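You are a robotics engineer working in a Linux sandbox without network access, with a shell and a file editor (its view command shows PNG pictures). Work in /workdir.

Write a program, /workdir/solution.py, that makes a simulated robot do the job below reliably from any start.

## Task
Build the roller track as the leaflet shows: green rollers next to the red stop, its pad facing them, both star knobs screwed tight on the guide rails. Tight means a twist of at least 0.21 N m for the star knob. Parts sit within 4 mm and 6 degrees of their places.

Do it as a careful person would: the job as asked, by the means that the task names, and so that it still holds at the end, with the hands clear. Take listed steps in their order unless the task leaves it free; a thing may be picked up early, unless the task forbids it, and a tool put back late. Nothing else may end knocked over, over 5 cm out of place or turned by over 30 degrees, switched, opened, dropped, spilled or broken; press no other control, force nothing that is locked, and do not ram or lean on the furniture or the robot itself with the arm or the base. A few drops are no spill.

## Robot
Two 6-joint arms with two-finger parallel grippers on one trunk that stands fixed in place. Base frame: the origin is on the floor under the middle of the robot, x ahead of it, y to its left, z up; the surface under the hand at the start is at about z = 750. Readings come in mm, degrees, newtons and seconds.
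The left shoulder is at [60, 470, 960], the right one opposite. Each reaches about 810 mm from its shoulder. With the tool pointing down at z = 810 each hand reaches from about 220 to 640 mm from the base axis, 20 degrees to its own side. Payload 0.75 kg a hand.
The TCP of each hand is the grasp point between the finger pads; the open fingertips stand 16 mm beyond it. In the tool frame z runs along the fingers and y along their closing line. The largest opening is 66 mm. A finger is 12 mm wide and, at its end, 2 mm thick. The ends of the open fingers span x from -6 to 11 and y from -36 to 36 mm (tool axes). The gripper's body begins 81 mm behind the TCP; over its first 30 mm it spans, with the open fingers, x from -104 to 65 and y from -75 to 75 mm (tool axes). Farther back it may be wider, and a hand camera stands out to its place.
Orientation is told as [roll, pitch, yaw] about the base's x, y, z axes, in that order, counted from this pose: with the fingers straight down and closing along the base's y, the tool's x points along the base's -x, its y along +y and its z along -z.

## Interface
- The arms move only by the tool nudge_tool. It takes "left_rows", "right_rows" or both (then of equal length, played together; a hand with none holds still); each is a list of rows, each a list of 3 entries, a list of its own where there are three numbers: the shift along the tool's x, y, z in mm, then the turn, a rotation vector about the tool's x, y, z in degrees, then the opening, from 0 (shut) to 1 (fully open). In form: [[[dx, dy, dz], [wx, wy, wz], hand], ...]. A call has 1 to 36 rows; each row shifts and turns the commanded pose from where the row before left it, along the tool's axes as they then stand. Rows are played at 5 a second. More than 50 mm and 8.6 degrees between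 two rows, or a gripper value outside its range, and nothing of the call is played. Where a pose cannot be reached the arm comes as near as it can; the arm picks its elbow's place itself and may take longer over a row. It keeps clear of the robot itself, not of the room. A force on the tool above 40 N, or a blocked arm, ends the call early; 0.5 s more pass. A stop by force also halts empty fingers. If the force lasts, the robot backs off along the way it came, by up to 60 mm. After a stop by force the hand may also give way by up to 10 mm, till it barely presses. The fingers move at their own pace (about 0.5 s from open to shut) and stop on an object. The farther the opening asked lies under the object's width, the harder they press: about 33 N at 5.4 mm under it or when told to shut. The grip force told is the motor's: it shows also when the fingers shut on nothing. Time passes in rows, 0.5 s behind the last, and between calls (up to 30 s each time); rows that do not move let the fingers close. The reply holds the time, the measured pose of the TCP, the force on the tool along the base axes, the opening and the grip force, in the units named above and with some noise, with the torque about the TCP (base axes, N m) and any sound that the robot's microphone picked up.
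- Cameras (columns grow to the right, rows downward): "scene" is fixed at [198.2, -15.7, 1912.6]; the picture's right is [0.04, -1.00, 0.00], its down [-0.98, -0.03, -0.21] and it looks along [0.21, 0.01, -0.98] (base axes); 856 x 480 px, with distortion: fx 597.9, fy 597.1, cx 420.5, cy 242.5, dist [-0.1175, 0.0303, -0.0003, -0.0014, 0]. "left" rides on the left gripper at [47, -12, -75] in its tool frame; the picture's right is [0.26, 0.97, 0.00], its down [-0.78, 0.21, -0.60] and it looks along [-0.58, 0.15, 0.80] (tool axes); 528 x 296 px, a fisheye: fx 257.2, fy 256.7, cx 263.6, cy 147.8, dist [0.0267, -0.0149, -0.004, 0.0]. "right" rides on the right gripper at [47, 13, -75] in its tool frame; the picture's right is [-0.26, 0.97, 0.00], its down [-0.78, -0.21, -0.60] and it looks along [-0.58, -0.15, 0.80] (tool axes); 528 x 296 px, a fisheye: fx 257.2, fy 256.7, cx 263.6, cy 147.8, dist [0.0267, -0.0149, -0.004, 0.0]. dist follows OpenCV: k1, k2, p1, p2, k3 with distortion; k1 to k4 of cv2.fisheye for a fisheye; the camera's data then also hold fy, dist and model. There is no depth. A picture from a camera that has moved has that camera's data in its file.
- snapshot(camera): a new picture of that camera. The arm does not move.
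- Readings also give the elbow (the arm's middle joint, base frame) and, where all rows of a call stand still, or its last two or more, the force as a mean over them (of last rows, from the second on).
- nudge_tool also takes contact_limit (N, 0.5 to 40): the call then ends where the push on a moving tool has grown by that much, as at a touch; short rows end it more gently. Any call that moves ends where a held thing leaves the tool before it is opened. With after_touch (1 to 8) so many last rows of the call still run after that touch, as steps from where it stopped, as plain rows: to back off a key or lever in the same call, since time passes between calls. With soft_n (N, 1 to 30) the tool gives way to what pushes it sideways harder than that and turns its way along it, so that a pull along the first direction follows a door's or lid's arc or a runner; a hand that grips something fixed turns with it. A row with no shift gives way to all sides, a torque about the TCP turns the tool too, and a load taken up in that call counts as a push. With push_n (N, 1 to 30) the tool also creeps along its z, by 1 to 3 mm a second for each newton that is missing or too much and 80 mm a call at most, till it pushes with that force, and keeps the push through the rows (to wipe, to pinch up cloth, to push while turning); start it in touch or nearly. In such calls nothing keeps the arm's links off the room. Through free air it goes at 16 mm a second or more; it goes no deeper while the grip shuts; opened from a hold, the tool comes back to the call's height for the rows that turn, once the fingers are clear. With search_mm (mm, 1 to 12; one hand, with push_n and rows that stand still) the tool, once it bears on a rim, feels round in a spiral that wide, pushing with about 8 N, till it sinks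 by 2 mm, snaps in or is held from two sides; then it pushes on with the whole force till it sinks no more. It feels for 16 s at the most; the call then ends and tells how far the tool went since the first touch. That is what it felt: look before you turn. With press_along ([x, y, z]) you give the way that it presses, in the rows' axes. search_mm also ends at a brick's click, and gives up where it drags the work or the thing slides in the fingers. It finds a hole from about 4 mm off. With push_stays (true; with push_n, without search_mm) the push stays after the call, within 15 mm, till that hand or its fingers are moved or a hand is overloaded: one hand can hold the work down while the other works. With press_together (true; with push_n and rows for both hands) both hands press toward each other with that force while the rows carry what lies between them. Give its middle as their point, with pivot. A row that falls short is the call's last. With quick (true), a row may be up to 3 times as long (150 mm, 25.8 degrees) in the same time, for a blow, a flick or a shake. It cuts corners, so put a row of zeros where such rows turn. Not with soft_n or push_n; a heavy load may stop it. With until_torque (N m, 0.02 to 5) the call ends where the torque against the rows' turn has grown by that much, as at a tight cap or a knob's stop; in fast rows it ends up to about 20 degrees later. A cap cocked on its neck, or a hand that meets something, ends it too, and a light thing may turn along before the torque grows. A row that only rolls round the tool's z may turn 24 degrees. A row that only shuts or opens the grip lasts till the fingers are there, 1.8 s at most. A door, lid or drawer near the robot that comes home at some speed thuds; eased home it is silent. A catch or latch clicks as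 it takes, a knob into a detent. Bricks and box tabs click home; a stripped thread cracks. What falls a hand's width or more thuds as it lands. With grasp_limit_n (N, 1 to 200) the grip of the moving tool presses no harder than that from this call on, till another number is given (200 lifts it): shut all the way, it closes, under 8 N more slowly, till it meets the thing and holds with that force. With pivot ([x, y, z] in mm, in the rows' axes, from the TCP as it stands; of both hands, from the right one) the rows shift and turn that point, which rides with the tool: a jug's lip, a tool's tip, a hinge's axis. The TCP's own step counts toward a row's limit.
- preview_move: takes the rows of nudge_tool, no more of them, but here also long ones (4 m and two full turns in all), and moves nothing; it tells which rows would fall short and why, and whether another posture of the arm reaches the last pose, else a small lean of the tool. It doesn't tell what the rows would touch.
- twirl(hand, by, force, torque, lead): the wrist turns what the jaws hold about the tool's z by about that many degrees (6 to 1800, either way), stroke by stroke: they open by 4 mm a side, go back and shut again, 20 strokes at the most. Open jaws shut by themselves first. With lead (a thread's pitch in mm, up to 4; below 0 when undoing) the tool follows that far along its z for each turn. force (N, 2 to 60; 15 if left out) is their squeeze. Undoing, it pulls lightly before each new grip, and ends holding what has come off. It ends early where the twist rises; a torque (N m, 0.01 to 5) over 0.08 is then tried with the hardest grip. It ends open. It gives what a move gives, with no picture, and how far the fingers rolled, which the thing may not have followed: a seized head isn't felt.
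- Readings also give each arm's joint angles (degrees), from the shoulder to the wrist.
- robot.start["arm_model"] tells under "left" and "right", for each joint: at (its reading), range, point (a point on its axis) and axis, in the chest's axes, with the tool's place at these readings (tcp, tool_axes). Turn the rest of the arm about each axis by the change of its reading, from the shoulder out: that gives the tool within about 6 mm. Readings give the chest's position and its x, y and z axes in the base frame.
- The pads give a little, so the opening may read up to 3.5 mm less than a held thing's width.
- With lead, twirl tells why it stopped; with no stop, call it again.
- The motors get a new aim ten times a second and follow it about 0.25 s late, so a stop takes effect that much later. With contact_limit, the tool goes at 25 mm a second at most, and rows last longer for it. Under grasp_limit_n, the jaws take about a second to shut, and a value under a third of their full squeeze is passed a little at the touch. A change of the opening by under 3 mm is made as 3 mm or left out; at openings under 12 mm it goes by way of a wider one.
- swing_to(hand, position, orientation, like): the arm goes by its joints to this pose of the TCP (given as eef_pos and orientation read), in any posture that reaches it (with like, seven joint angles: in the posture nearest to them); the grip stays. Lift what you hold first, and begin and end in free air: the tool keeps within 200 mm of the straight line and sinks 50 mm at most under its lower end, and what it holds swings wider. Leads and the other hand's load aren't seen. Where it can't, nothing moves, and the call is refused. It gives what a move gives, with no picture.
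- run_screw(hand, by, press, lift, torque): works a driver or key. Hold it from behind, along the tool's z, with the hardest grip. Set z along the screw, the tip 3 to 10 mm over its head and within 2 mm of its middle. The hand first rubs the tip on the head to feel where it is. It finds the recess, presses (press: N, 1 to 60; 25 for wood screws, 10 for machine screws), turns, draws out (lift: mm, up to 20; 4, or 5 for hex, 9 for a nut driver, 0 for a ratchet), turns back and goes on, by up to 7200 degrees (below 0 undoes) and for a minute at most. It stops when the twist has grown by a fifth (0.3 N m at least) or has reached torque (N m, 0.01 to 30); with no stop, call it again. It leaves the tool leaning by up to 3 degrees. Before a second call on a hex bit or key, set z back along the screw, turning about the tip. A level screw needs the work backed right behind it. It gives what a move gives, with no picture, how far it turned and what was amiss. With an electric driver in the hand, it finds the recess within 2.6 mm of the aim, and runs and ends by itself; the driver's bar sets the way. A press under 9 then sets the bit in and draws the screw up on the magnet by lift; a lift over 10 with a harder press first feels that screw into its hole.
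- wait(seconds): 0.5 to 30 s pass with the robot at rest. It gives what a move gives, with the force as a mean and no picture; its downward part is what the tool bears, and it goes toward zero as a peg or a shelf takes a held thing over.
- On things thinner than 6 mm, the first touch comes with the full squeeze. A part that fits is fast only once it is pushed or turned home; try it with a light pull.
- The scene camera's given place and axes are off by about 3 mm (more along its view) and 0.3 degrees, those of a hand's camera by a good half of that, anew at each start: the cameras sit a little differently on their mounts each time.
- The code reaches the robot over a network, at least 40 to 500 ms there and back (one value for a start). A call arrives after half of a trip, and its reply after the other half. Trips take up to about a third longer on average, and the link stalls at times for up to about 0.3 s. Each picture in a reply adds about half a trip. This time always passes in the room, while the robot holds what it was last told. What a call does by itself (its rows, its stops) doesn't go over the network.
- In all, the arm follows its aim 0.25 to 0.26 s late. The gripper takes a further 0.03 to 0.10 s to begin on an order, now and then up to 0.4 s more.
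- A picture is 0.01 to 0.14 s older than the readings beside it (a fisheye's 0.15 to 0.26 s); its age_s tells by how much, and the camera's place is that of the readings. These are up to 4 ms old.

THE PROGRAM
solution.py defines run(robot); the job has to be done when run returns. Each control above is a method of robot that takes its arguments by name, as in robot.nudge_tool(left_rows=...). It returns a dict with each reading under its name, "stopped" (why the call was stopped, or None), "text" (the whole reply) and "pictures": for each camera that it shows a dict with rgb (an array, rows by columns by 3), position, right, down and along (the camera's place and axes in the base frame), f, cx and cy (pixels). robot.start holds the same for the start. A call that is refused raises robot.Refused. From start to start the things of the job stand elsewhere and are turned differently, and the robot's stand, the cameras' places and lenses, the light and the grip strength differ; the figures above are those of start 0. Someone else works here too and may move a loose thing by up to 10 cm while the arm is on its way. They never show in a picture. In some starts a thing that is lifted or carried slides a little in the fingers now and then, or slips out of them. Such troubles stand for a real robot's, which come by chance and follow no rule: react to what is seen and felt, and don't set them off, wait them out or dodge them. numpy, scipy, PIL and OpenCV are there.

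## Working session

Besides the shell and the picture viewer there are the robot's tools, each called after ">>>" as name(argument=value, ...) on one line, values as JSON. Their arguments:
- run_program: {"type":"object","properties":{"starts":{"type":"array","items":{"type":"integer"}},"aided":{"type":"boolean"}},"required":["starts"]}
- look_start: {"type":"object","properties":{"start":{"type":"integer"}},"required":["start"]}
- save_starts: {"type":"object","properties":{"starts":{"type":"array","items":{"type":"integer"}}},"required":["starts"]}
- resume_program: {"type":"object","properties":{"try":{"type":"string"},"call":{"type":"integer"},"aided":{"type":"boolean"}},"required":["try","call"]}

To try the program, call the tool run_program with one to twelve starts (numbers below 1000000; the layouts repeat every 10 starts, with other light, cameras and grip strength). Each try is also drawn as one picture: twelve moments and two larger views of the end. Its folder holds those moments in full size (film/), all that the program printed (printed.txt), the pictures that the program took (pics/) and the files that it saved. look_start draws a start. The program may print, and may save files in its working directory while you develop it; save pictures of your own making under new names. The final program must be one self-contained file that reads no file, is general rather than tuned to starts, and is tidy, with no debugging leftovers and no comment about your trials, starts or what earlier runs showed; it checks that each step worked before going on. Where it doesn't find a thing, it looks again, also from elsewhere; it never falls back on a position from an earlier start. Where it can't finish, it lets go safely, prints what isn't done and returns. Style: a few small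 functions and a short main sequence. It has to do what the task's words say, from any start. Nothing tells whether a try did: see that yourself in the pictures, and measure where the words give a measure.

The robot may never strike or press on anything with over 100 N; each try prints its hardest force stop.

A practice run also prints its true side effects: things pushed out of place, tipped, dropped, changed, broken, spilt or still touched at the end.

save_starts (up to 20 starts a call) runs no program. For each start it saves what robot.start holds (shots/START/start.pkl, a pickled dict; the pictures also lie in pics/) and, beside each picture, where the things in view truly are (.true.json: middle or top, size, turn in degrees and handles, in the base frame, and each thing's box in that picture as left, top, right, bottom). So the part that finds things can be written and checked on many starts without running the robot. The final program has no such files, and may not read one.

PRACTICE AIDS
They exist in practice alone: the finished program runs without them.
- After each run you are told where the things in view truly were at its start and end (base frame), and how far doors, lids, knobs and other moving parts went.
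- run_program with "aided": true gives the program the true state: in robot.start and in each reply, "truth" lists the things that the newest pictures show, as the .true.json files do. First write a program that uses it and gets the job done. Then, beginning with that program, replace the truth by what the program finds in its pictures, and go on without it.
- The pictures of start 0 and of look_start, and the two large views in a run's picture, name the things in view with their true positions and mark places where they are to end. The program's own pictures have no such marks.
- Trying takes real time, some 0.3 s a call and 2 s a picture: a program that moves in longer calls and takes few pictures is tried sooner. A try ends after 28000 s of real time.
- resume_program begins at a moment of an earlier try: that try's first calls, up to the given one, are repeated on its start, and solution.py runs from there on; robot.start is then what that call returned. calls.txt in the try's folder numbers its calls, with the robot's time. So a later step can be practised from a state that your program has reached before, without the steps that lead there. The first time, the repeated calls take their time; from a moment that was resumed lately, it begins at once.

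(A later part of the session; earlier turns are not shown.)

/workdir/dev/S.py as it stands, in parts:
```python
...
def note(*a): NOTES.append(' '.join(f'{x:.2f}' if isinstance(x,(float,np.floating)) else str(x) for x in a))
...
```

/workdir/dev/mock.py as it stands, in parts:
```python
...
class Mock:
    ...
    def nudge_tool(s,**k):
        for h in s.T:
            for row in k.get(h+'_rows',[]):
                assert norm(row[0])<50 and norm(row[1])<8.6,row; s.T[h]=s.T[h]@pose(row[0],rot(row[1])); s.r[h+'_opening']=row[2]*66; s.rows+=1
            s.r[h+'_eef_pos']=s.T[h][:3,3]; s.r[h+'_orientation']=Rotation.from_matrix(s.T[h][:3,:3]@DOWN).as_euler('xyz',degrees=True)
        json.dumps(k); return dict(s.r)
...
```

```bash
cd /workdir/dev; for d in ../runs/014*; do echo $d; grep -v "look\|cand\|at grasp\|closed\|MARK\|confirm\|load\|leg\|choose" $d/notes.txt | sed 's/\.0\b//g; s/, /,/g' | head -42 | cut -c1-330; break; done
```

```text
../runs/014_start25
44   hover [ 0.3 -0.4 -0.1 -0.3 -0.1 0.2]
48 at (0,0) 130.40 [-1. 0.1 35.4 0.1 0.2 0.1] F [0.7,0.5,-9.6] 0.04 29.60 [344,-20,857] -90.00 1 [[425,-20,803]] []
49    down 132.60 [ 2.6 0.4 31.2 0.4 -0.3 -0.2] F [5.5,9.1,11.7] 0.02 29.20 [347,-20,853] -90.00 2 [[425,-20,803]] []
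54 at (2,0) 138.80 [ 0.8 1.4 33.9 0.2 0.5 0.3] F [12.5,20.4,-3] 0.02 29.20 [346,-19,856] -90.00 1 [[425,-20,803]] []
55    down 141.00 [ 3.4 0.8 31.3 0.2 -0.4 -0.3] F [-2.4,-1.8,8.2] 0.06 29.20 [348,-19,853] -90.00 2 [[425,-20,803]] []
60 at (-2,0) 147.20 [-2. 0.2 35.6 -0.1 -0. 0.1] F [9.1,13.7,0.4] 0.03 29.20 [343,-20,857] -90.00 1 [[425,-20,803]] []
61    down 149.30 [-2.6 1. 30.9 0.4 0. 0.1] F [0.4,1.2,8.4] 0.01 29.20 [342,-19,853] -90.00 2 [[425,-20,803]] []
66 at (0,2) 155.60 [ 0.5 1.7 34.9 -0.1 -0. 0. ] F [7.4,12.8,-5.5] 0.02 29.20 [346,-18,857] -90.00 1 [[425,-20,803]] []
67    down 157.70 [ 0.1 3. 31.3 0.5 -0.1 -0.1] F [-5.9,-8.6,3.1] -0.02 29.20 [345,-17,853] -90.00 2 [[425,-20,803]] []
69 at (0,-2) 160.30 [-0.4 -1.6 36.5 0.1 0.2 -0.2] F [12.9,22.9,-3.7] -0.06 29.20 [345,-22,859] -90.00 1 [[425,-20,803]] []
70    down 162.70 [ 0.4 -2.7 29.5 0.3 -0.2 0.4] F [0.1,2.2,7.5] -0.03 29.20 [345,-23,851] -89.00 5 [[425,-20,803]] []
75 at (3.5,0) 168.80 [ 5.1 -0. 37.8 -0.2 -0.2 -0. ] F [-7.4,-11.1,-4.4] -0.02 29.20 [350,-20,859] -90.00 5 [[425,-20,803]] []
76    down 171.30 [ 4.8 0.1 29.4 0.7 -0.1 -0.1] F [4.9,5.3,12.7] 0.01 29.20 [350,-20,851] -90.00 6 [[425,-20,803]] []
81 at (0,3.5) 177.60 [-0.4 3.1 34.7 -0.2 -0.2 0.1] F [9.7,15.6,-4.8] -0.01 29.20 [345,-17,856] -90.00 5 [[425,-20,803]] []
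82    down 179.80 [-0.5 4.3 30.1 0.2 0.1 0.1] F [2.8,3.4,11] 0.00 29.20 [344,-16,852] -90.00 6 [[425,-20,803]] []
83 STOPPED nudge_tool stopped in row 2 (right hand): it sank and bears again,or is held from two sides; the commanded pose is now the measured one
83 search 189.90 [-0.7 -0.7 -0.8 0.7 -0.1 -0.1] F [2.1,2.4,0.2] 0.06 29.20 [344,-21,822] -90.00 0 [[425,-20,803]] ['the right tool went since the first touch: [-0.2,-5,-30.9]','stopped in row 2 (right hand): it sank and bears again,or is held from two sides; the commanded pose is now the measured one']
84 after 191.10 [-0.7 -0.7 -0.7 0.7 -0.1 -0.1] F [2.8,3.8,-0.6] 0.05 29.20 [344,-21,822] -90.00 0 [[425,-20,803]] []
85 home 192.70 [-0.3 -0.6 -0.8 -0.1 -0.1 -0.1] F [-1,-4.4,11.5] 0.01 29.20 [344,-21,822] -90.00 0 [[425,-20,803]] []
89   placed [-0.8 0. -0.4 0.2 -0.1 -0. ]
106   hover [ 0.3 0. 0.5 -0. -0.3 -0. ]
110 at (0,0) 233.80 [ 0.5 1.7 15.5 0.4 -0.1 -0. ] F [0.4,1.3,2.3] 0.03 32.00 [345,12,860] -121.00 1 [[425,-20,803]] []
111    down 236.00 [-0.4 -0.6 6.4 -0.2 -0.2 0.1] F [-0.5,-1.7,4.9] 0.01 32.00 [345,10,851] -120.00 0 [[425,-20,803]] []
116 at (2,0) 242.30 [ 3.4 -0.3 15.2 0.1 -0.4 -0. ] F [-5.5,-9.8,-1.9] -0.02 32.00 [348,10,860] -120.00 1 [[423,-21,803]] []
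117    down 244.50 [ 3.7 1.6 12.4 0.7 -0.3 -0.1] F [0.5,0.5,10.2] -0.01 32.00 [348,12,857] -121.00 1 [[423,-21,803]] []
122 at (-2,0) 250.70 [-1.5 -0.2 16. 0.1 0.1 -0. ] F [0.2,0.1,2.1] 0.01 32.00 [343,10,861] -120.00 1 [[423,-21,803]] []
123    down 253.10 [-1.3 0.5 12.3 0.4 -0.1 -0. ] F [6,11.6,17] 0.01 32.00 [343,10,857] -120.00 1 [[423,-21,803]] []
128 at (0,2) 259.30 [-1. 0.7 13.8 -0.3 0.2 0.1] F [13.5,23.3,-1.9] -0.02 32.00 [344,11,858] -120.00 1 [[423,-21,803]] []
129    down 261.20 [ 0.8 3.3 12.6 0.1 -0.1 0.2] F [-10.4,-17,8.1] -0.04 32.00 [345,13,857] -120.00 1 [[423,-21,803]] []
134 at (0,-2) 267.40 [ 0. -1.3 17.1 0.3 0.2 0.2] F [2.5,4.5,4.3] -0.01 32.00 [345,9,862] -120.00 1 [[423,-21,803]] []
135    down 269.80 [ 0.9 -1.9 12.3 -0.1 -0.4 0.1] F [-4.1,-6.3,12.3] 0.01 32.00 [345,8,857] -120.00 1 [[423,-21,803]] []
140 at (3.5,0) 276.00 [ 4.3 0.3 16. 0. -0.2 0.3] F [4.5,8.7,-6.9] -0.02 32.00 [349,10,860] -120.00 1 [[423,-21,803]] []
141    down 278.40 [ 3.7 0.7 12.5 0.1 -0.3 -0.1] F [-6.5,-11.2,8.1] 0.06 32.00 [348,11,857] -121.00 1 [[423,-21,803]] []
146 at (0,3.5) 284.60 [-1. 3.8 13.6 -0.1 0.2 -0.2] F [12.2,21.6,-1.5] -0.02 32.00 [344,14,858] -121.00 1 [[423,-21,803]] []
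147    down 286.60 [-0.7 3.4 12.2 0.3 -0.2 0.4] F [4.6,10.9,14.2] -0.08 32.00 [344,13,857] -120.00 1 [[423,-21,803]] []
148 STOPPED nudge_tool stopped in row 2 (right hand): it sank and bears again,or is held from two sides; the commanded pose is now the measured one
148 search 298.90 [-11.5 16.4 0.6 -0.1 -0.6 0.7] F [-4.9,-8.7,-1.3] 0.00 32.00 [333,27,845] -120.00 1 [[423,-21,803]] ['the right tool went since the first touch: [-10.9,13.1,-11.9]','stopped in row 2 (right hand): it sank and bears again,or is held from two sides; the commanded pose is now the measured one']
149 after 300.10 [-11.5 16.4 0.7 -0.1 -0.6 0.7] F [-4.8,-7.8,-1.2] 0.01 32.00 [333,27,845] -120.00 1 [[423,-21,803]] []
150 STOPPED twirl the arm has no room for the strokes
150 twirl 355.50 [ -3.8 19.5 -27.6 -2.9 1.2 101.5] F [3.9,6.7,4.9] 0.21 36.00 [342,27,845] -1.00 0 [[423,-21,803]] ['fingers rolled: 243','strokes: 5','stopped: the arm has no room for the strokes']
150 Traceback (most recent call last):
  File "solution.py",line 1572,in run
```

```bash
cd /workdir/dev && for d in ../runs/014*{35,45}; do echo $d; grep "down\|search\|twirl\|home\|SNAG" $d/notes.txt | sed 's/\.0\+\b//g; s/, /,/g; s/; the commanded.*//' | cut -c1-260; done; ./py <<'E'
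for s in (25,35,45):
    L=log(f'014_start{s}')
    for i,(n,k,r) in enumerate(L):
        if n=='twirl': print(s,i,k,L[i-1][2]['right_joint angles'],r['right_joint angles'])
E
```

```text
../runs/014_start35
51    down 124.50 [-0.3 -0.2 26.3 0. -0.3 -0.2] F [0.2,0.3,2.2] -0.03 29.30 [345,-20,849] -90 0 [[425,-20,803]] []
57    down 132.50 [ 3. 0.6 30.9 0.5 -0.4 0.2] F [4.1,7.9,13.6] 0.05 29.30 [348,-19,854] -90 1 [[425,-20,803]] []
63    down 140.50 [-1.1 -0.9 23. -0.3 -0.2 0. ] F [-0.6,-2.9,0.6] -0.01 29.30 [344,-21,846] -90 0 [[425,-20,803]] []
68    down 147.40 [ 0.7 2.6 31.2 0.1 -0.2 0. ] F [-6.6,-10,6.7] 0.03 29.30 [345,-18,854] -90 0 [[425,-20,803]] []
74    down 155.30 [ 0.4 -1.8 31.4 0.2 -0.2 0. ] F [1.1,2.1,10.1] -0.03 29.30 [345,-22,854] -90 0 [[425,-20,803]] []
78    down 161.10 [ 4.1 -0.5 31.4 0. -0.2 0. ] F [1.8,2.2,10.3] 0 29.30 [349,-21,854] -90 0 [[425,-20,803]] []
84    down 168.90 [ 0.1 3.3 31.2 0.4 0.2 0.2] F [0.6,0.3,8.8] 0.03 29.30 [345,-17,854] -90 0 [[425,-20,803]] []
85 search 178.40 [-0.8 -0.9 -0.6 0.6 0.1 0. ] F [-2.9,-5.3,-0.9] 0.02 29.30 [344,-21,822] -90 0 [[425,-20,803]] ['the right tool went since the first touch: [-0.9,-4.2,-31.9]','stopped in row 2 (right hand): it sank and bears again,or is held from two sides
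87 home 181.10 [ 0.5 0.1 -0.6 -0.3 0.2 0.1] F [-0.4,-1.2,10.8] 0.01 29.30 [345,-20,822] -90 0 [[425,-20,803]] []
114    down 217.60 [-0.3 -0.4 9.6 0.3 -0.1 -0.2] F [0.9,0.6,3.5] -0.01 31.20 [345,9,854] -59 1 [[425,-20,803]] []
120    down 225.80 [ 3.3 -0. 12.3 0.2 -0.2 -0. ] F [8.3,12.3,15.2] -0.04 30.70 [350,8,857] -51 1 [[425,-20,803]] []
126    down 233.80 [-2.1 1.2 6.4 0.1 -0.2 -0. ] F [9.3,15.1,9.5] -0.01 31 [345,10,851] -51 0 [[425,-20,803]] []
132    down 241.80 [-0.5 3.2 12.5 0.3 -0.3 0.1] F [-4,-4.2,10.3] 0.03 30.70 [346,11,857] -51 0 [[424,-21,803]] []
138    down 250.10 [ 0.4 -0.9 12.4 0.5 -0.3 0.1] F [2.8,4.3,10.9] -0.02 30.70 [347,7,857] -50 1 [[424,-21,803]] []
144    down 258.30 [ 4. 0.8 12.6 0.6 0.1 -0.1] F [-6.3,-11.1,8] 0 30.70 [351,9,857] -51 1 [[424,-21,803]] []
150    down 266.30 [ 0.3 2.8 12.4 0.2 -0.1 -0.2] F [2.5,3.3,12.3] 0 30.70 [347,11,857] -51 0 [[424,-21,803]] []
151 search 283.20 [-0.2 -1.5 12.4 0. -0.1 -0.6] F [-9.3,-18.2,12.6] -0.01 31 [346,7,857] -51 0 [[424,-21,803]] ['the right tool went since the first touch: [-0.4,-4.4,0]']
153 STOPPED twirl the force on the tool changed by as much as was asked
153 twirl 342.80 [ -0.9 -4.4 40.6 -2.9 1.8 -69.6] F [-6.3,-9.4,-5.3] 0 65.50 [344,9,851] -105 0 [[424,-21,803]] ['stopped: the force on the tool changed by as much as was asked
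../runs/014_start45
51    down 123.30 [-0.9 -0.4 24.9 -0.2 0.1 -0.2] F [2.7,3.6,2.9] 0.05 29.30 [344,-21,847] -90 1 [[425,-20,803]] []
57    down 131 [ 3. 1. 31.9 0.5 -0.1 -0.1] F [5.1,7.7,11.9] -0.01 29.30 [348,-20,854] -90 1 [[425,-20,803]] []
61    down 136.40 [-2.5 0.9 31.7 0.5 0. 0. ] F [-7.9,-14,5.2] 0 29.30 [342,-20,854] -90 1 [[425,-20,803]] []
67    down 144.20 [ 1.1 3.4 31.6 0.5 -0.3 0.5] F [-5.8,-9.1,6.8] 0.06 29.30 [346,-17,854] -89 1 [[425,-20,803]] []
73    down 152.20 [-0.8 -0.6 26.7 0.3 -0.3 0.1] F [3.2,3.8,3.7] -0.03 29.30 [344,-21,849] -90 1 [[425,-20,803]] []
79    down 159.90 [ 3.7 1.4 31.8 0.5 -0. 0.4] F [-6.6,-9.6,6.1] 0.02 29.30 [348,-19,854] -89 1 [[425,-20,803]] []
85    down 167.80 [ 1.1 4.5 31.4 0.7 -0.1 0.1] F [3.2,4.4,12.5] 0.03 29.30 [346,-16,854] -90 1 [[425,-20,803]] []
86 search 176.50 [-0.5 -0.3 0.1 0.7 -0.3 -0.2] F [5.6,8,2.8] -0.03 29.30 [344,-21,822] -90 1 [[425,-20,803]] ['the right tool went since the first touch: [-1.3,-5,-31.7]','stopped in row 2 (right hand): it sank and bears again,or is held from two sides
88 home 179.10 [ 0.2 0. -0. -0.1 0.1 0. ] F [-8.3,-12.1,10.4] -0.11 29.30 [345,-21,822] -90 0 [[425,-20,803]] []
113    down 214.70 [ 0.2 -0.1 6.6 0. -0.1 -0.1] F [6.6,9.9,8.5] 0.01 31.50 [345,10,851] -179 0 [[425,-20,803]] []
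116    down 219.30 [ 2.7 0.6 12.9 0.4 -0.3 0.3] F [-4.7,-7.5,10.3] 0 31.50 [347,11,857] -179 1 [[424,-21,803]] []
122    down 226.90 [-1.3 -1.6 6.8 -0.1 0. -0.5] F [-2.6,-6.9,6.2] 0.08 31.50 [343,8,851] -180 0 [[424,-21,803]] []
126    down 232.30 [ 0. 2. 12.7 0.3 -0. -0.1] F [-6.1,-10.6,10.4] 0 31.50 [344,12,857] -179 0 [[424,-21,803]] []
132    down 240 [ 0.4 -0.8 12.8 0.2 -0. 0.4] F [-9.6,-15.9,6.9] -0.02 31.50 [345,9,857] -179 0 [[424,-21,803]] []
138    down 247.50 [ 4.1 -0. 12.8 0.1 -0.4 0. ] F [-6.6,-12,8.1] 0.03 31.50 [349,10,857] -179 1 [[424,-21,803]] []
144    down 255.10 [ 1.5 3. 12.9 0.2 -0.5 -0.1] F [-5,-9.2,8.9] 0.02 31.50 [346,13,857] -179 1 [[424,-21,803]] []
145 search 263.70 [ 2.4 8.9 0.9 0.3 -0.7 0.1] F [-2.4,-4.7,-0.2] 0.02 31.50 [347,19,845] -179 1 [[424,-21,803]] ['the right tool went since the first touch: [0.8,5.7,-11.9]','stopped in row 2 (right hand): it sank and bears again,or is held from two sides
147 STOPPED twirl the arm has no room for the strokes
147 twirl 295.10 [ 8.4 -7.7 6.1 0.4 -2.9 126.3] F [-1.5,-1.3,0.4] 0.02 31.50 [351,-2,845] -30 0 [[424,-21,803]] ['fingers rolled: 213','strokes: 5','stopped: the arm has no room for the strokes']
25 150 {'hand': 'right', 'by': 360, 'force': 15, 'torque': 0.3, 'lead': 1.25} [62.7, 49.9, 0.0, 50.2, -3.0, 78.2, -83.8] [61.6, 53.8, 0.0, 48.2, -2.1, 76.7, 174.1]
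35 153 {'hand': 'right', 'by': 360, 'force': 15, 'torque': 0.3, 'lead': 1.25} [59.7, 46.3, 0.0, 54.9, 0.0, 76.7, 97.0] [59.2, 47.5, 0.0, 47.2, 0.9, 86.0, 165.5]
45 147 {'hand': 'right', 'by': 360, 'force': 15, 'torque': 0.3, 'lead': 1.25} [60.1, 49.3, 0.0, 51.3, -0.4, 77.0, -56.8] [58.5, 45.2, 0.0, 58.0, 0.2, 73.9, 175.3]
```

```bash
cd /workdir/dev && stat -c '%y %n' ../runs/014*/log.pkl ../runs/014*/film.png ../runs/008*/film.png | cut -c12-19,36-; grep -h "leg.*knob" ../runs/014*/notes.txt; grep -h -A12 '"star knob"' ../shots/5/pics/*scene.true.json | tr -d ' \n' | cut -c1-300; echo; cat > k2.py <<'E'
def run(robot):
    def go(tag,rows,**k):
        r=robot.nudge_tool(right_rows=rows,**k); t=[t for t in r['truth'] if 'knob' in t['name'] and t['centre'][2]>800][0]; f=[t['centre'] for t in r.get('truth',[]) if 'frame' in t['name']]
        note(tag,r['clock'],r['right_eef_pos'],'j6',r['right_joint angles'][6],'Fz',r['right_force'][2],'Tz',r['right_ft_torque'][2],'op',r['right_opening'],r['right_grip_force'],t['centre'],t['yaw'],t['tilt'],f,[l[:90] for l in r['text'].split('\n') if not l.startswith(('left','right','chest','clock'))]); return r
    row=lambda w,g,z=0:[[0,0,z],[0,0,w],g]
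    r=go('start',[row(0,0)]); OPEN=44/66
    for k in range(12):
        go('open',[row(0,OPEN)]); back=r['right_joint angles'][6]
        if k==0: d=-60*int((160-back)/60) if SIGN<0 else -60*int((160+back)/60)
        else: d=-300
        go('back',[row(d/14,OPEN)]*14); go('shut',[row(0,0)])
        r=go('turn',[row(12,0,0.03)]*25,until_torque=0.15)
        if r['stopped']: break
    go('rest',[row(0,0)]*3)
    for k in range(30):
        r=go('step',[row(1.5 if k<12 else 4,0)]*2+[row(0,0)]*3)
    go('open',[row(0,OPEN)]*3)
SIGN=-1
E
./go 10 - k2.py; ./py <<'E'
L=log('014_start45'); print(L[113][2]['text'][-420:])
E
```

```text
12:33:23 ../runs/014_start25/log.pkl
12:33:07 ../runs/014_start35/log.pkl
12:32:35 ../runs/014_start45/log.pkl
00:00:00 ../runs/014_start25/film.png
00:00:00 ../runs/014_start35/film.png
00:00:00 ../runs/014_start45/film.png
00:00:00 ../runs/008_start20/film.png
00:00:00 ../runs/008_start21/film.png
00:00:00 ../runs/008_start22/film.png
00:00:00 ../runs/008_start23/film.png
00:00:00 ../runs/008_start24/film.png
00:00:00 ../runs/008_start25/film.png
00:00:00 ../runs/008_start26/film.png
00:00:00 ../runs/008_start27/film.png
00:00:00 ../runs/008_start28/film.png
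00:00:00 ../runs/008_start29/film.png
89 leg right knob 30 [ 393. -389. 775.] [346. 4. 845.]
91 leg right knob 30 [ 402. -384. 776.] [354. 9. 845.]
92 leg right knob 33 [ 391. -387. 775.] [343. 7. 845.]
{"time_s":0.0,"things":[{"name":"bluetrackframe","centre":[425.0,-20.0,803.0],"size":[360.0,196.0,82.0],"yaw":-90.0,"tilt":0,"foot_top_z":[762.0,844.0],"box":[319,173,466,322]},{"name":"steelroller","centre":[291.0,149.0,777.0],"size":[30.0,136.0,30.0],"yaw":-1.0,"tilt":9,"foot_top_z":[760.0,794.0],

0]
right_orientation: [-1.6, -1.1, 116.7]
right_force: [6.6, 9.9, 8.5]
right_ft_torque: [-0.39, 0.03, 0.01]
right_opening: 31.5
right_grip_force: 33.2
right_joint angles: [59.7, 47.0, 0.0, 54.5, 0.1, 76.5, -57.0]
right_elbow: [191.1, -246.0, 1120.8]
right joints allow a turn about the tool's z of: [230.0, -110.0]
chest position: [0.0, -0.0, 960.1]
chest axes: [[1.0, 0.0, 0.0001], [0.0, 1.0, 0.0], [-0.0001, 0.0, 1.0]]
```

```bash
cd /workdir; ls; ls src dev runs; wc -l src/*; cat dev/go; cat dev/k2.py; cat dev/e6.py; cat dev/rec.py
```

```text
dev
pics
runs
shots
solution.py
src
start0
v
dev:
S.py
arm0.py
ba0.py
base0.py
cache.py
cal.pkl
cal.py
cal2.py
cam0.py
cams3.pkl
d1.py
dims.py
e1.py
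e2.py
e3.py
e4.py
e5.py
e6.py
ed.py
fing.py
fing2.py
frm.py
go
hand0.py
hv.py
jac.py
k1.py
k2.py
lag.py
lag2.py
lerr.py
mk
mkset.py
mock.py
old
p1.py
p2.py
par
prt.py
py
rec.py
refine.py
sh.py
sv.py
t.py
t2.py
t3.py
t4.py
t5.py
t6.py
util.py

runs:
002_start2
003_start0
004_start0
005_start0
005_start7
006_start0
007_start14
007_start2
007_start9
008_start20
008_start21
008_start22
008_start23
008_start24
008_start25
008_start26
008_start27
008_start28
008_start29
009_start26
010_start26
011_start26
012_start26
013_start26
014_start25
014_start35
014_start45

src:
a_geometry.py
b_shapes.py
c_parts.py
d_vision.py
e_kinematics.py
f_arm.py
g_room.py
h_search.py
i_bench.py
j_routes.py
k_handling.py
l_job.py
   84 src/a_geometry.py
   68 src/b_shapes.py
   73 src/c_parts.py
  194 src/d_vision.py
   43 src/e_kinematics.py
  190 src/f_arm.py
   66 src/g_room.py
   71 src/h_search.py
  268 src/i_bench.py
  123 src/j_routes.py
  242 src/k_handling.py
   88 src/l_job.py
 1510 total
#!/bin/bash
# go UPTO [run call | -] [extra files]
cd /workdir/dev; up=$1; if [ -n "$2" ] && [ "$2" != - ]; then fr="('$(basename $(ls -d ../runs/$2*))',$3)"; shift 3; else fr=None; shift; shift; fi
echo "UPTO=$up; FROM=$fr" > /tmp/cfg.py; ./mk /tmp/cfg.py e6.py "$@"
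def run(robot):
    def go(tag,rows,**k):
        r=robot.nudge_tool(right_rows=rows,**k); t=[t for t in r['truth'] if 'knob' in t['name'] and t['centre'][2]>800][0]; f=[t['centre'] for t in r.get('truth',[]) if 'frame' in t['name']]
        note(tag,r['clock'],r['right_eef_pos'],'j6',r['right_joint angles'][6],'Fz',r['right_force'][2],'Tz',r['right_ft_torque'][2],'op',r['right_opening'],r['right_grip_force'],t['centre'],t['yaw'],t['tilt'],f,[l[:90] for l in r['text'].split('\n') if not l.startswith(('left','right','chest','clock'))]); return r
    row=lambda w,g,z=0:[[0,0,z],[0,0,w],g]
    r=go('start',[row(0,0)]); OPEN=44/66
    for k in range(12):
        go('open',[row(0,OPEN)]); back=r['right_joint angles'][6]
        if k==0: d=-60*int((160-back)/60) if SIGN<0 else -60*int((160+back)/60)
        else: d=-300
        go('back',[row(d/14,OPEN)]*14); go('shut',[row(0,0)])
        r=go('turn',[row(12,0,0.03)]*25,until_torque=0.15)
        if r['stopped']: break
    go('rest',[row(0,0)]*3)
    for k in range(30):
        r=go('step',[row(1.5 if k<12 else 4,0)]*2+[row(0,0)]*3)
    go('open',[row(0,OPEN)]*3)
SIGN=-1
def run(robot):
    b=restore(robot,*FROM) if FROM else Bench(robot)
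    if not FROM: b.survey(); NOTES.clear(); note([k for k in COUNTS if b.missing(k)])
    for kind,seat in steps(b)[:UPTO]:
        if not fill(b,kind,seat): note('FAILED',kind); break
    mark(b)
import pickle,time,traceback,os
np.set_printoptions(suppress=True,linewidth=200,precision=1)
LOG=[]; NOTES=[]; SHOTS=[]; MARKS={}
class Rec:
    def __init__(s,robot): s._r=robot; s.start=robot.start; s.Refused=robot.Refused; LOG.clear(); LOG.append(('start',{},robot.start))
    def __getattr__(s,n):
        if n.startswith('_'): raise AttributeError(n)
        def f(**k):
            r=getattr(s._r,n)(**k); LOG.append((n,k,r))
            if r.get('stopped'): note('STOPPED',n,r['stopped'])
            return r
        return f
def note(*a): NOTES.append(f'{len(LOG)-1} '+' '.join(f'{x:.2f}' if isinstance(x,float) else ' '.join(str(x).split()) if isinstance(x,np.ndarray) else str(x) for x in a))
def shot(b,arm,view,thing): SHOTS.append((len(LOG)-1,arm.hand,view.T,view.mount,np.packbits(view.free),[(t.kind,t.T) for t in b.things([arm.part])],arm.load and (arm.load.kind,arm.load.T),arm.opening,thing.kind))
def mark(b):
    P=b.parts.index; note('MARK',len(b.fitted))
    MARKS[len(LOG)-1]=dict(home=b.home,board=b.board.T,frame=b.frame.T,parts=[(p.kind,p.T) for p in b.parts],fitted=[(P(p),s) for p,s in b.fitted.items()],scene=b.scene.T,pics=b.robot.start['pictures'],
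        arms=[dict(errors=a.errors.copy(),doubt=a.doubt.copy(),mount=a.mount,aim=a.aim,grip=a.grip,held=a.part and (P(a.part),tuple(a.grasp),a.load.T)) for a in b.arms],reply=[r for n,k,r in LOG if 'clock' in r][-1])
def restore(robot,run,call):
    m=RESUME if 'RESUME' in globals() else pickle.load(open(f'/workdir/runs/{run}/marks.pkl','rb'))[call]
    robot.start=dict(m['reply'],pictures=m['pics']); b=Bench(robot); b.scene.T=m['scene']
    b.board,b.frame=Thing('board',m['board']),Thing('frame',m['frame']); b.parts=[Thing(*p) for p in m['parts']]; b.frame.riders=b.fitted={b.parts[i]:s for i,s in m['fitted']}; b.home=m['home']
    for a,d in zip(b.arms,m['arms']):
        a.__dict__.update(d)
        if a.held: a.part=b.parts[a.held[0]]; a.grasp=min(grasps(a.part.kind),key=lambda g:norm(g.tool-a.held[1][0])); a.load=Thing(a.part.kind,a.held[2])
    return b
def save():
    pickle.dump(LOG,open('log.pkl','wb')); pickle.dump(SHOTS,open('shots.pkl','wb')); pickle.dump(MARKS,open('marks.pkl','wb')); open('notes.txt','w').write('\n'.join(NOTES)+'\n')
_run=globals().get('run')
def run(robot):
    try: _run(Rec(robot))
    except Exception: note(traceback.format_exc()[-900:])
    finally: save()
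```

```bash
cd /workdir; cat src/f_arm.py src/k_handling.py
```

```text
# ---------------------------------------------------------------- arms

WIDE_OPEN = 66.0
SAFE_HEIGHT = 875.0
FOLDED, FOLDED_WITH_LOAD = np.array([(0, -45, 125, 0, 100, 0), (0, -15, 105, 0, 90, 0)], float)
# How far an arm may be off: joint zeros, then shift and turn of its base, of its tool, and of the tool at one spot.
ARM_DOUBT = block_diag(np.diag([1.2, 1.2, 1.2, 2.5, 2.5, 2.5]) ** 2, doubt(7, 0.4), doubt(1, 0.3), doubt(0.6, 0.15))
SOFTNESS = np.array([0.3, 0.35, 0.28, 1.5, 0.55, 2.0])  # degrees per N m


class Snag(Exception):
    """A step did not go as it should."""


def lag(q, way):
    """How far the command must lead joints that last moved that way (-1 to 1), for their friction and sag."""
    stretch = UPPER_ARM * np.sin(np.radians(q[1] + UPPER_BEND)) + FOREARM * np.sin(np.radians(q[1] + q[2])) - 250
    return way * np.array([0.1, 0.52 + 0.001 * stretch, 0.38, 0.17, 0.16, 0.15]) - [0, 0.0025 * stretch, 0, 0, 0, 0]


def duration(A, B, shift, turn):
    """How many rows of that shift and turn lie between two poses."""
    way = difference(B, A)
    return max(norm(way[:3]) / shift, norm(way[3:]) / turn, 1e-6)


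def error_poses(errors):
    base, tool, spot = (pose(e[:3], rot(e[3:])) for e in errors[6:].reshape(3, 6))
    return base, tool @ spot


class Arm:
    """One arm. Its poses are true ones: what its camera sees teaches it how far its readings are off."""

    def __init__(self, robot, hand):
        self.robot, self.hand, self.other = robot, hand, None
        self.side = 1 if hand == "left" else -1
        self.shoulder = np.array([60, 470 * self.side, 960.0])
        self.errors, self.doubt = np.zeros(len(ARM_DOUBT)), ARM_DOUBT.copy()
        self.grip = WIDE_OPEN
        self.part = self.grasp = self.load = None  # what the hand holds, how, and its pose on the tool
        self.note(robot.start)
        self.aim = self.q
        self.mount = self.camera_mount(robot.start["pictures"][hand])

    def note(self, reply):
        R = Rotation.from_euler("xyz", reply[self.hand + "_orientation"], degrees=True).as_matrix() @ DOWN
        self.q = inverse(self.shoulder, pose(reply[self.hand + "_eef_pos"], R))
        self.opening = reply[self.hand + "_opening"]

    def fingers(self, T=np.eye(4)):
        return [Thing(kind, T @ pose(s * self.opening / 2 * Y)) for kind, s in (("finger+", 1), ("finger-", -1))]

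    def camera_mount(self, picture):
        """The camera's pose on the tool, from where it sees the fingers."""
        told = inv(forward(self.shoulder, self.q)) @ camera_pose(picture)
        view = View(picture, told, unsure=doubt(2, 0.05))
        fit([view], self.fingers(), 24)
        return view.T

    def tool_at(self, q, errors):
        base, tool = error_poses(errors)
        return base @ forward(self.shoulder, q + errors[:6]) @ tool

    @property
    def T(self):
        return self.tool_at(self.q, self.errors)

    def joints(self, T):
        base, tool = error_poses(self.errors)
        return inverse(self.shoulder, inv(base) @ T @ inv(tool)) - self.errors[:6]

    def slopes(self, q):
        """How the tool's pose changes with each of the arm's errors."""
        T = self.tool_at(q, self.errors)
        return np.transpose([difference(self.tool_at(q, self.errors + d), T) * 100 for d in np.eye(len(self.errors)) / 100])

    def forget_spot(self):
        self.errors[-6:] = self.doubt[-6:] = self.doubt[:, -6:] = 0
        self.doubt[-6:, -6:] = ARM_DOUBT[-6:, -6:]

    def learn(self, view, things, reach=10.0, blockers=()):
        """Fits a view from this hand and the things in it, and takes over the tool pose that comes out."""
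        J = self.slopes(view.q)
        view.T, view.doubt = self.tool_at(view.q, self.errors), J @ self.doubt @ J.T
        expected = view.doubt
        fit([view], things, np.clip(2 * np.sqrt(np.diag(expected) @ [1, 1, 1, 20, 20, 20]), reach, 40), blockers)
        gain = self.doubt @ J.T @ np.linalg.inv(expected)
        self.doubt = self.doubt - gain @ (expected - view.doubt) @ gain.T
        self.doubt[-6:, -6:] += ARM_DOUBT[-6:, -6:] / 4
        for _ in range(2):
            self.errors = self.errors + gain @ difference(view.T, self.tool_at(view.q, self.errors))

    def outline(self, q):
        """The things that this arm is made of, for telling what it hides."""
        points, T = joint_frames(self.shoulder, q + self.errors[:6])[0], self.tool_at(q, self.errors)
        links = [pose(a, rot(heading(b - a) * Z) @ rot(angle(b - a, Z) * Y)) for a, b in (points[1:3], points[2:4])]
        return self.fingers(T) + [Thing("hand", T)] + [Thing("link", link) for link in links]

    def rows(self, joints, force=(0, 0, 0)):
        """Rows that lead through these joint readings, ending with a force on whatever stops the tool there."""
        way = np.clip((self.aim - self.q - lag(self.q, 0)) / (lag(self.q, 1) - lag(self.q, 0)), -1, 1)
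        aims = [self.aim]
        for before, q in zip([self.q, *joints], joints):
            way = np.clip(way + (q - before) / 0.05, -1, 1)
            self.lead = lag(q, way)
            aims.append(q + self.lead)
        points, axes, T = joint_frames(self.shoulder, joints[-1])
        give = SOFTNESS * np.sum(axes * np.cross(T[:3, 3] - points, force), 1) / 1000
        aims += [aims[-1] + give * share for share in (0.5, 1) if give.any()]
        self.aim = aims[-1]
        poses = [forward(self.shoulder, aims[0])]
        for T in (forward(self.shoulder, q) for q in aims[1:]):
            count = int(duration(poses[-1], T, 49, 8.4)) + 1
            poses += [between(poses[-1], T, (k + 1) / count) for k in range(count)]
        steps = [inv(A) @ B for A, B in zip(poses, poses[1:])]
        return [[S[:3, 3].tolist(), rotvec(S[:3, :3]).tolist(), self.grip / WIDE_OPEN] for S in steps] + self.still()

    def still(self, count=1):
        return [[[0, 0, 0], [0, 0, 0], self.grip / WIDE_OPEN]] * count

    def call(self, control, **arguments):
        reply = getattr(self.robot, control)(**arguments)
        self.note(reply)
        self.other.note(reply)
        return reply

    def play(self, rows, other_rows=(), **options):
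        count = max(len(rows), len(other_rows))
        both = {arm.hand + "_rows": r + arm.still(count - len(r)) for arm, r in ((self, rows), (self.other, other_rows)) if r}
        for first in range(0, count, 36):
            reply = self.call("nudge_tool", **{hand: r[first:first + 36] for hand, r in both.items()}, **options)
            trouble = reply["stopped"] or next((key for key in reply if "out of reach" in key), None)
            if trouble:
                for arm in [self, self.other][:len(both)]:
                    arm.aim = arm.q
                raise Snag(trouble)
        return reply

    def follow(self, joints, pace, force=None):
        """Goes through the joint readings at pace mm a row; with a force it expects to end in touch."""
        joints = np.array([self.q, *joints])
        poses = [forward(self.shoulder, q) for q in joints]
        time = np.cumsum([0] + [duration(A, B, pace, 7) for A, B in zip(poses, poses[1:])])
        ticks = np.linspace(0, time[-1], int(time[-1]) + 2)[1:]
        joints = np.transpose([np.interp(ticks, time, column) for column in joints.T])
        self.play(self.rows(joints, np.zeros(3) if force is None else force))
        if force is None:
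            self.aim = self.q + self.lead

    def line(self, T, pace=10, force=None):
        here = self.T
        self.follow([self.joints(between(here, T, share)) for share in np.linspace(0.2, 1, 5)], pace, force)

    def settle(self, T, within=0.8, tries=4):
        """Goes straight to a pose and corrects what the soft joints leave over."""
        for _ in range(tries):
            self.line(T)
            if norm(difference(T, self.T) * [1, 1, 0.5, 0.3, 0.3, 1]) < within:
                break

    def lifted(self, T):
        """A pose raised until the hand and its load clear all on the table, and drawn in if that is too far to reach."""
        points = [SHAPES["hand"].corners, box((-6, 11), (-36, 36), [16])]
        points += [apply(self.load.T, self.load.shape.corners)] if self.load else []
        T = moved(T, max(0, SAFE_HEIGHT - apply(T, np.vstack(points))[:, 2].min()) * Z)
        while self.joints(T)[2] < STRAIGHT_ELBOW:
            T = moved(T, 2 * unit((self.shoulder - apply(T, -HAND_LENGTH * Z)) * [1, 1, 0]))
        return T

    def travel(self, T):
        """Goes up, across and down to a pose; the wrist crosses in a straight line."""
        ends = [self.lifted(self.T), self.lifted(T)]
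        qa, qb = (self.joints(E) for E in ends)
        wa, wb = (apply(forward(self.shoulder, q), -HAND_LENGTH * Z) for q in (qa, qb))
        poses = [between(self.T, ends[0], share) for share in (0.25, 0.5, 0.75)]
        for share in np.linspace(0, 1, 25):
            q = qa + share * (qb - qa)
            upper = inverse(self.shoulder, pose(wa + share * (wb - wa) + HAND_LENGTH * Z))[:3]
            q[4] = np.clip(q[4] + q[1:3].sum() - upper[1:].sum(), min(qa[4], qb[4]), JOINT_HIGH[4] - 3)
            poses.append(self.lifted(self.tool_at(np.r_[upper, q[3:]], self.errors)))
        poses += [between(ends[1], T, share) for share in (0.25, 0.5, 0.75, 1)]
        self.follow(self.joints(np.array(poses)), 36)
        self.forget_spot()

        self.grip = float(min(opening, WIDE_OPEN))
        self.play(self.still())


# ---------------------------------------------------------------- handling

# How far above its seat a part first meets the frame.
ENTRY = {"steel": 21.5, "green": 21.5, "stop": 19, "rail": 32, "knob": 12}


def approach(bench, arm, thing, grasp, unsure):
    """Brings the open fingers round a thing, looking at it on the way."""
    arm.grip = WIDE_OPEN
    arm.travel(arm.lifted(thing.T @ grasp.tool @ pose((35, 0, -90))))
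    bench.look(arm, thing, unsure, 18)
    arm.grip = min(grasp.width + PLAY, WIDE_OPEN)
    arm.line(thing.T @ grasp.tool @ pose(-38 * Z), 20)
    bench.look(arm, thing, unsure)
    arm.settle(thing.T @ grasp.tool @ pose(-24 * Z), within=1.2)
    arm.settle(thing.T @ grasp.tool, within=1.2, tries=2)
    note("  at grasp", difference(arm.T, thing.T @ grasp.tool))


def close(arm, grasp):
    arm.set_grip(0)
    note("  closed", arm.opening, grasp.width)
    if not -5 < arm.opening - grasp.width < 4:
        raise Snag("the fingers did not close on the part")


def let_go(arm):
    """Opens the fingers a little and draws them back."""
    if arm.part:
        arm.part.T = arm.T @ arm.load.T
    arm.part = arm.load = None
    arm.set_grip(max(arm.grip, arm.opening + PLAY))
    arm.line(arm.T @ pose(-45 * Z), 15)


def take(bench, part, leg):
    """Takes a part from where it lies, or from the other hand."""
    arm, part.T = leg.arm, leg.start
    if not arm.other.part:
        bench.park(arm.other)
    approach(bench, arm, part, leg.grasp, ASKEW)
    close(arm, leg.grasp)
    off = difference(inv(arm.T) @ part.T, inv(leg.grasp.tool))
    arm.part, arm.grasp = part, leg.grasp
    arm.load = Thing(part.kind, moved(inv(leg.grasp.tool), off[:3] * (1, 0, 1), off[3:] * Y))
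    if arm.other.part:
        let_go(arm.other)
        arm.other.line(arm.other.T @ pose(-70 * Z), 30)
        bench.park(arm.other)
    else:
        arm.line(moved(arm.T, 25 * Z))


def offer(arm, T):
    """Holds a part out at a pose, for the other hand."""
    tool = T @ inv(arm.load.T)
    arm.travel(arm.lifted(tool @ pose(-60 * Z)))
    arm.line(tool, 20)


def holding(arm, T, height=0):
    """The tool's pose when the held part is that high above a pose."""
    return moved(T, height * Z) @ inv(arm.load.T)


def height_above(arm, T):
    return (arm.T @ arm.load.T - T)[2, 3]


def hover(bench, arm, place):
    """Brings the held part to a pose over the frame, looking at both on the way."""
    arm.travel(bench.vantage(arm, holding(arm, bench.frame.T @ place, 30)))
    bench.look(arm, bench.frame, NUDGED)
    arm.line(arm.lifted(holding(arm, bench.frame.T @ place, 6)), 20)
    arm.line(holding(arm, bench.frame.T @ place, 6), 20)
    bench.glance(arm, bench.frame, LEVEL, 4)
    arm.settle(holding(arm, bench.frame.T @ place), within=0.6, tries=5)
    note("  hover", difference(arm.T, holding(arm, bench.frame.T @ place)))


def slot_in(bench, arm, seat):
    """Lowers a roller or the stop one end first, and rests that end against its wall before the other follows."""
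    entry, axis = ENTRY[arm.part.kind], seat[:3, 0]
    stages = [(-3.5, entry + 11, 6), (-3.5, entry - 1, 6), (3.5, entry - 1, 6), (3, entry - 7, 0), (1, 10, 0), (0, 0, 0)]
    ways = np.array([[moved(seat, side * x * axis + z * Z, side * tilt * np.cross(Z, axis)) for x, z, tilt in stages] for side in (1, -1)])
    way = ways[bench.room().effort(arm, bench.frame.T @ ways[:, 2] @ inv(arm.load.T), arm.opening).argmin()]
    hover(bench, arm, way[0])
    arm.follow(arm.joints(bench.frame.T @ way[1:] @ inv(arm.load.T)), 3, force=-3 * Z)
    note("  down", difference(arm.T, holding(arm, bench.frame.T @ seat)))
    return height_above(arm, bench.frame.T @ seat) < 8


def thread_on(bench, arm, seat):
    hover(bench, arm, moved(seat, (ENTRY[arm.part.kind] + 4) * Z))
    arm.line(holding(arm, bench.frame.T @ seat, 24), 3, force=-2 * Z)
    note("  down", difference(arm.T, holding(arm, bench.frame.T @ seat)))
    bench.look(arm, bench.frame, NUDGED)
    arm.line(holding(arm, bench.frame.T @ seat), 3, force=-4 * Z)
    note("  down", difference(arm.T, holding(arm, bench.frame.T @ seat)))
    return height_above(arm, bench.frame.T @ seat) < 4


def screw_on(bench, arm, seat):
    hover(bench, arm, moved(seat, (ENTRY[arm.part.kind] + 4) * Z))
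    mark(bench)
    raise KeyError


def set_down(bench, arm, T):
    arm.travel(arm.lifted(holding(arm, T, 40)))
    bench.glance(arm, bench.board, NUDGED)
    arm.settle(holding(arm, T, 8), within=2)
    arm.line(holding(arm, T), 3, force=-Z)


def put(bench, arm, base, seat):
    """Puts the held part down, and makes sure that it sits where it should."""
    part = arm.part
    method = {"rail": thread_on, "knob": screw_on}.get(part.kind, slot_in)
    if base is bench.board:
        set_down(bench, arm, base.T @ seat)
    elif not any(method(bench, arm, seat) for _ in range(4)):
        raise Snag("the part does not go home")
    let_go(arm)
    arm.grip = WIDE_OPEN
    arm.line(arm.lifted(arm.T @ pose((25, 0, -20))), 20)
    part.T = base.T @ seat
    seen = bench.glance(arm, part, ASKEW)
    note("  placed", difference(part.T, base.T @ seat))
    if base is bench.frame and sits(part.T, base.T @ seat):
        bench.fitted[part] = seat
    if not seen:
        raise Snag("the part is not plainly in its place")


def carry(bench, part, legs, base):
    """Follows a route as far as the next place where the part is put down."""
    seat = inv(base.T) @ legs[-1].end
    for leg in legs:
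        note("leg", leg.arm.hand, part.kind, leg.grasp.width, leg.start[:3, 3].round(), leg.end[:3, 3].round())
        if leg.arm.part is not part:
            take(bench, part, leg)
        mark(bench)
        if leg is legs[-1]:
            return put(bench, leg.arm, base, seat)
        if leg.end[2, 3] < SAFE_HEIGHT:
            return put(bench, leg.arm, bench.board, inv(bench.board.T) @ leg.end)
        offer(leg.arm, leg.end)


# ---------------------------------------------------------------- sliding the board

WALL = 35.8


def screwing(bench, frame):
    """How hard it is to screw the knobs onto a frame that stands at this pose."""
    tools = frame @ [[pose((STUD_X, y, 100), DOWN) @ spin for spin in spins(90)] for y in (RAIL_Y, -RAIL_Y)]
    knobs = [part for part in bench.loose() if part.kind == "knob"]
    return np.min([strain(arm.joints(tools)).min(1) + REGRIP * all(knob.T[1, 3] * arm.side < 0 for knob in knobs)
                   for arm in bench.arms], axis=0).sum()


def on_board(part):
    return apply(part.T, part.shape.corners)[:, 2].min() > BOARD_TOP - 5


def in_the_way(bench, station):
    """The parts on the table that the board would run into on its way to a station."""
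    corners = box((-184, 184), (-454, 454), (-20, 100))
    swept = Shape([("wood", np.vstack([apply(T, corners) for T in (bench.board.T, station)]))], step=999)
    return [part for part in bench.loose() if not on_board(part) and swept.distance(apply(part.T, part.shape.points)).min() < 0]


def frame_holds(bench, station):
    """The effort of sliding the board to a station, and the grasps of the two hands on the frame's near wall."""
    near = -np.sign(bench.frame.T[0, 1])
    holds = [Grasp(pose((x, near * RAIL_Y, 44), rot(tilt * Y) @ DOWN) @ spin @ pose((-2.5, 0, -10)), WALL, 2 - abs(x) / 60)
             for x in (-124, -72, 84, 133) for tilt in (-30, -15, 0, 15, 30) for spin in spins(180)]
    room = bench.room(*[part for part in bench.fitted if part.kind in ("steel", "green")])
    tools = bench.frame.T @ [hold.tool for hold in holds]
    left, right = (room.effort(arm, tools, WALL + PLAY) + strain(arm.joints(station @ inv(bench.board.T) @ tools))
                   + [hold.effort for hold in holds] for arm in bench.arms)
    efforts = left[:, None] + right + clashes(holds, holds)
    return efforts.min(), [holds[k] for k in np.unravel_index(efforts.argmin(), efforts.shape)]


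def handy_station(bench):
    """Where to slide the board so that both studs can be reached from straight above."""
    def effort(station):
        return (screwing(bench, station @ inv(bench.board.T) @ bench.frame.T) + frame_holds(bench, station)[0] / 4
                + 4 * len(in_the_way(bench, station)) + norm(station - bench.home) / 100)

    x = max(bench.home[0, 3] - 105, 382)
    return min((pose((x, y, BOARD_TOP), bench.home[:3, :3]) for y in range(-200, 201, 20)), key=effort)


def slide_board(bench, station):
    """Takes the frame's near wall in both hands, and slides frame and board over the table."""
    effort, holds = frame_holds(bench, station)
    if not np.isfinite(effort) or norm(station - bench.board.T) < 10:
        raise Snag("the work cannot be brought into reach")
    note("slide", bench.board.T[:2, 3], station[:2, 3], [h.tool[0, 3] for h in holds])
    cargo = {part: inv(bench.board.T) @ part.T for part in bench.loose() if on_board(part)}
    under = inv(bench.frame.T) @ bench.board.T
    bench.park(bench.right)
    for arm, hold in zip(bench.arms, holds):
        approach(bench, arm, bench.frame, hold, NUDGED)
        close(arm, hold)
    drag(bench, station @ inv(under))
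    bench.board.T = bench.frame.T @ under
    for arm in bench.arms:
        let_go(arm)
    for arm in bench.arms:
        arm.line(arm.lifted(arm.T), 20)
        bench.glance(arm, bench.frame, NUDGED, 14)
        bench.park(arm)
    for part, T in cargo.items():
        part.T = bench.board.T @ T


def drag(bench, goal):
    """Moves the frame, held in both hands, to a pose, and takes the strain off the arms there."""
    grips, wound = [inv(bench.frame.T) @ arm.T for arm in bench.arms], np.zeros((2, 6))
    for _ in range(3):
        shares = np.linspace(0, 1, int(duration(bench.frame.T, goal, 8, 2)) + 4)[1:]
        path = np.array([moved(between(bench.frame.T, goal, share), Z) for share in shares])
        bench.left.play(*[arm.rows(arm.joints(path @ grip)) + arm.still(2) for arm, grip in zip(bench.arms, grips)])
        for arm, total in zip(bench.arms, wound):
            total += arm.aim - arm.q - arm.lead
            arm.aim = arm.q + arm.lead
        (a, b), (c, d) = [arm.T[:3, 3] for arm in bench.arms], [grip[:3, 3] for grip in grips]
        R = rot((heading(a - b) - heading(c - d)) * Z)
        bench.frame.T = pose([*((a + b - R @ (c + d)) / 2)[:2], bench.frame.T[2, 3]], R)
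        note("  slid", difference(bench.frame.T, goal), a, b)
        if norm(difference(bench.frame.T, goal)) < 5:
            break
    for arm, total in zip(bench.arms, wound):
        arm.aim = arm.aim + total
    bench.left.play(*[arm.rows([arm.q] * 2) for arm in bench.arms])
```

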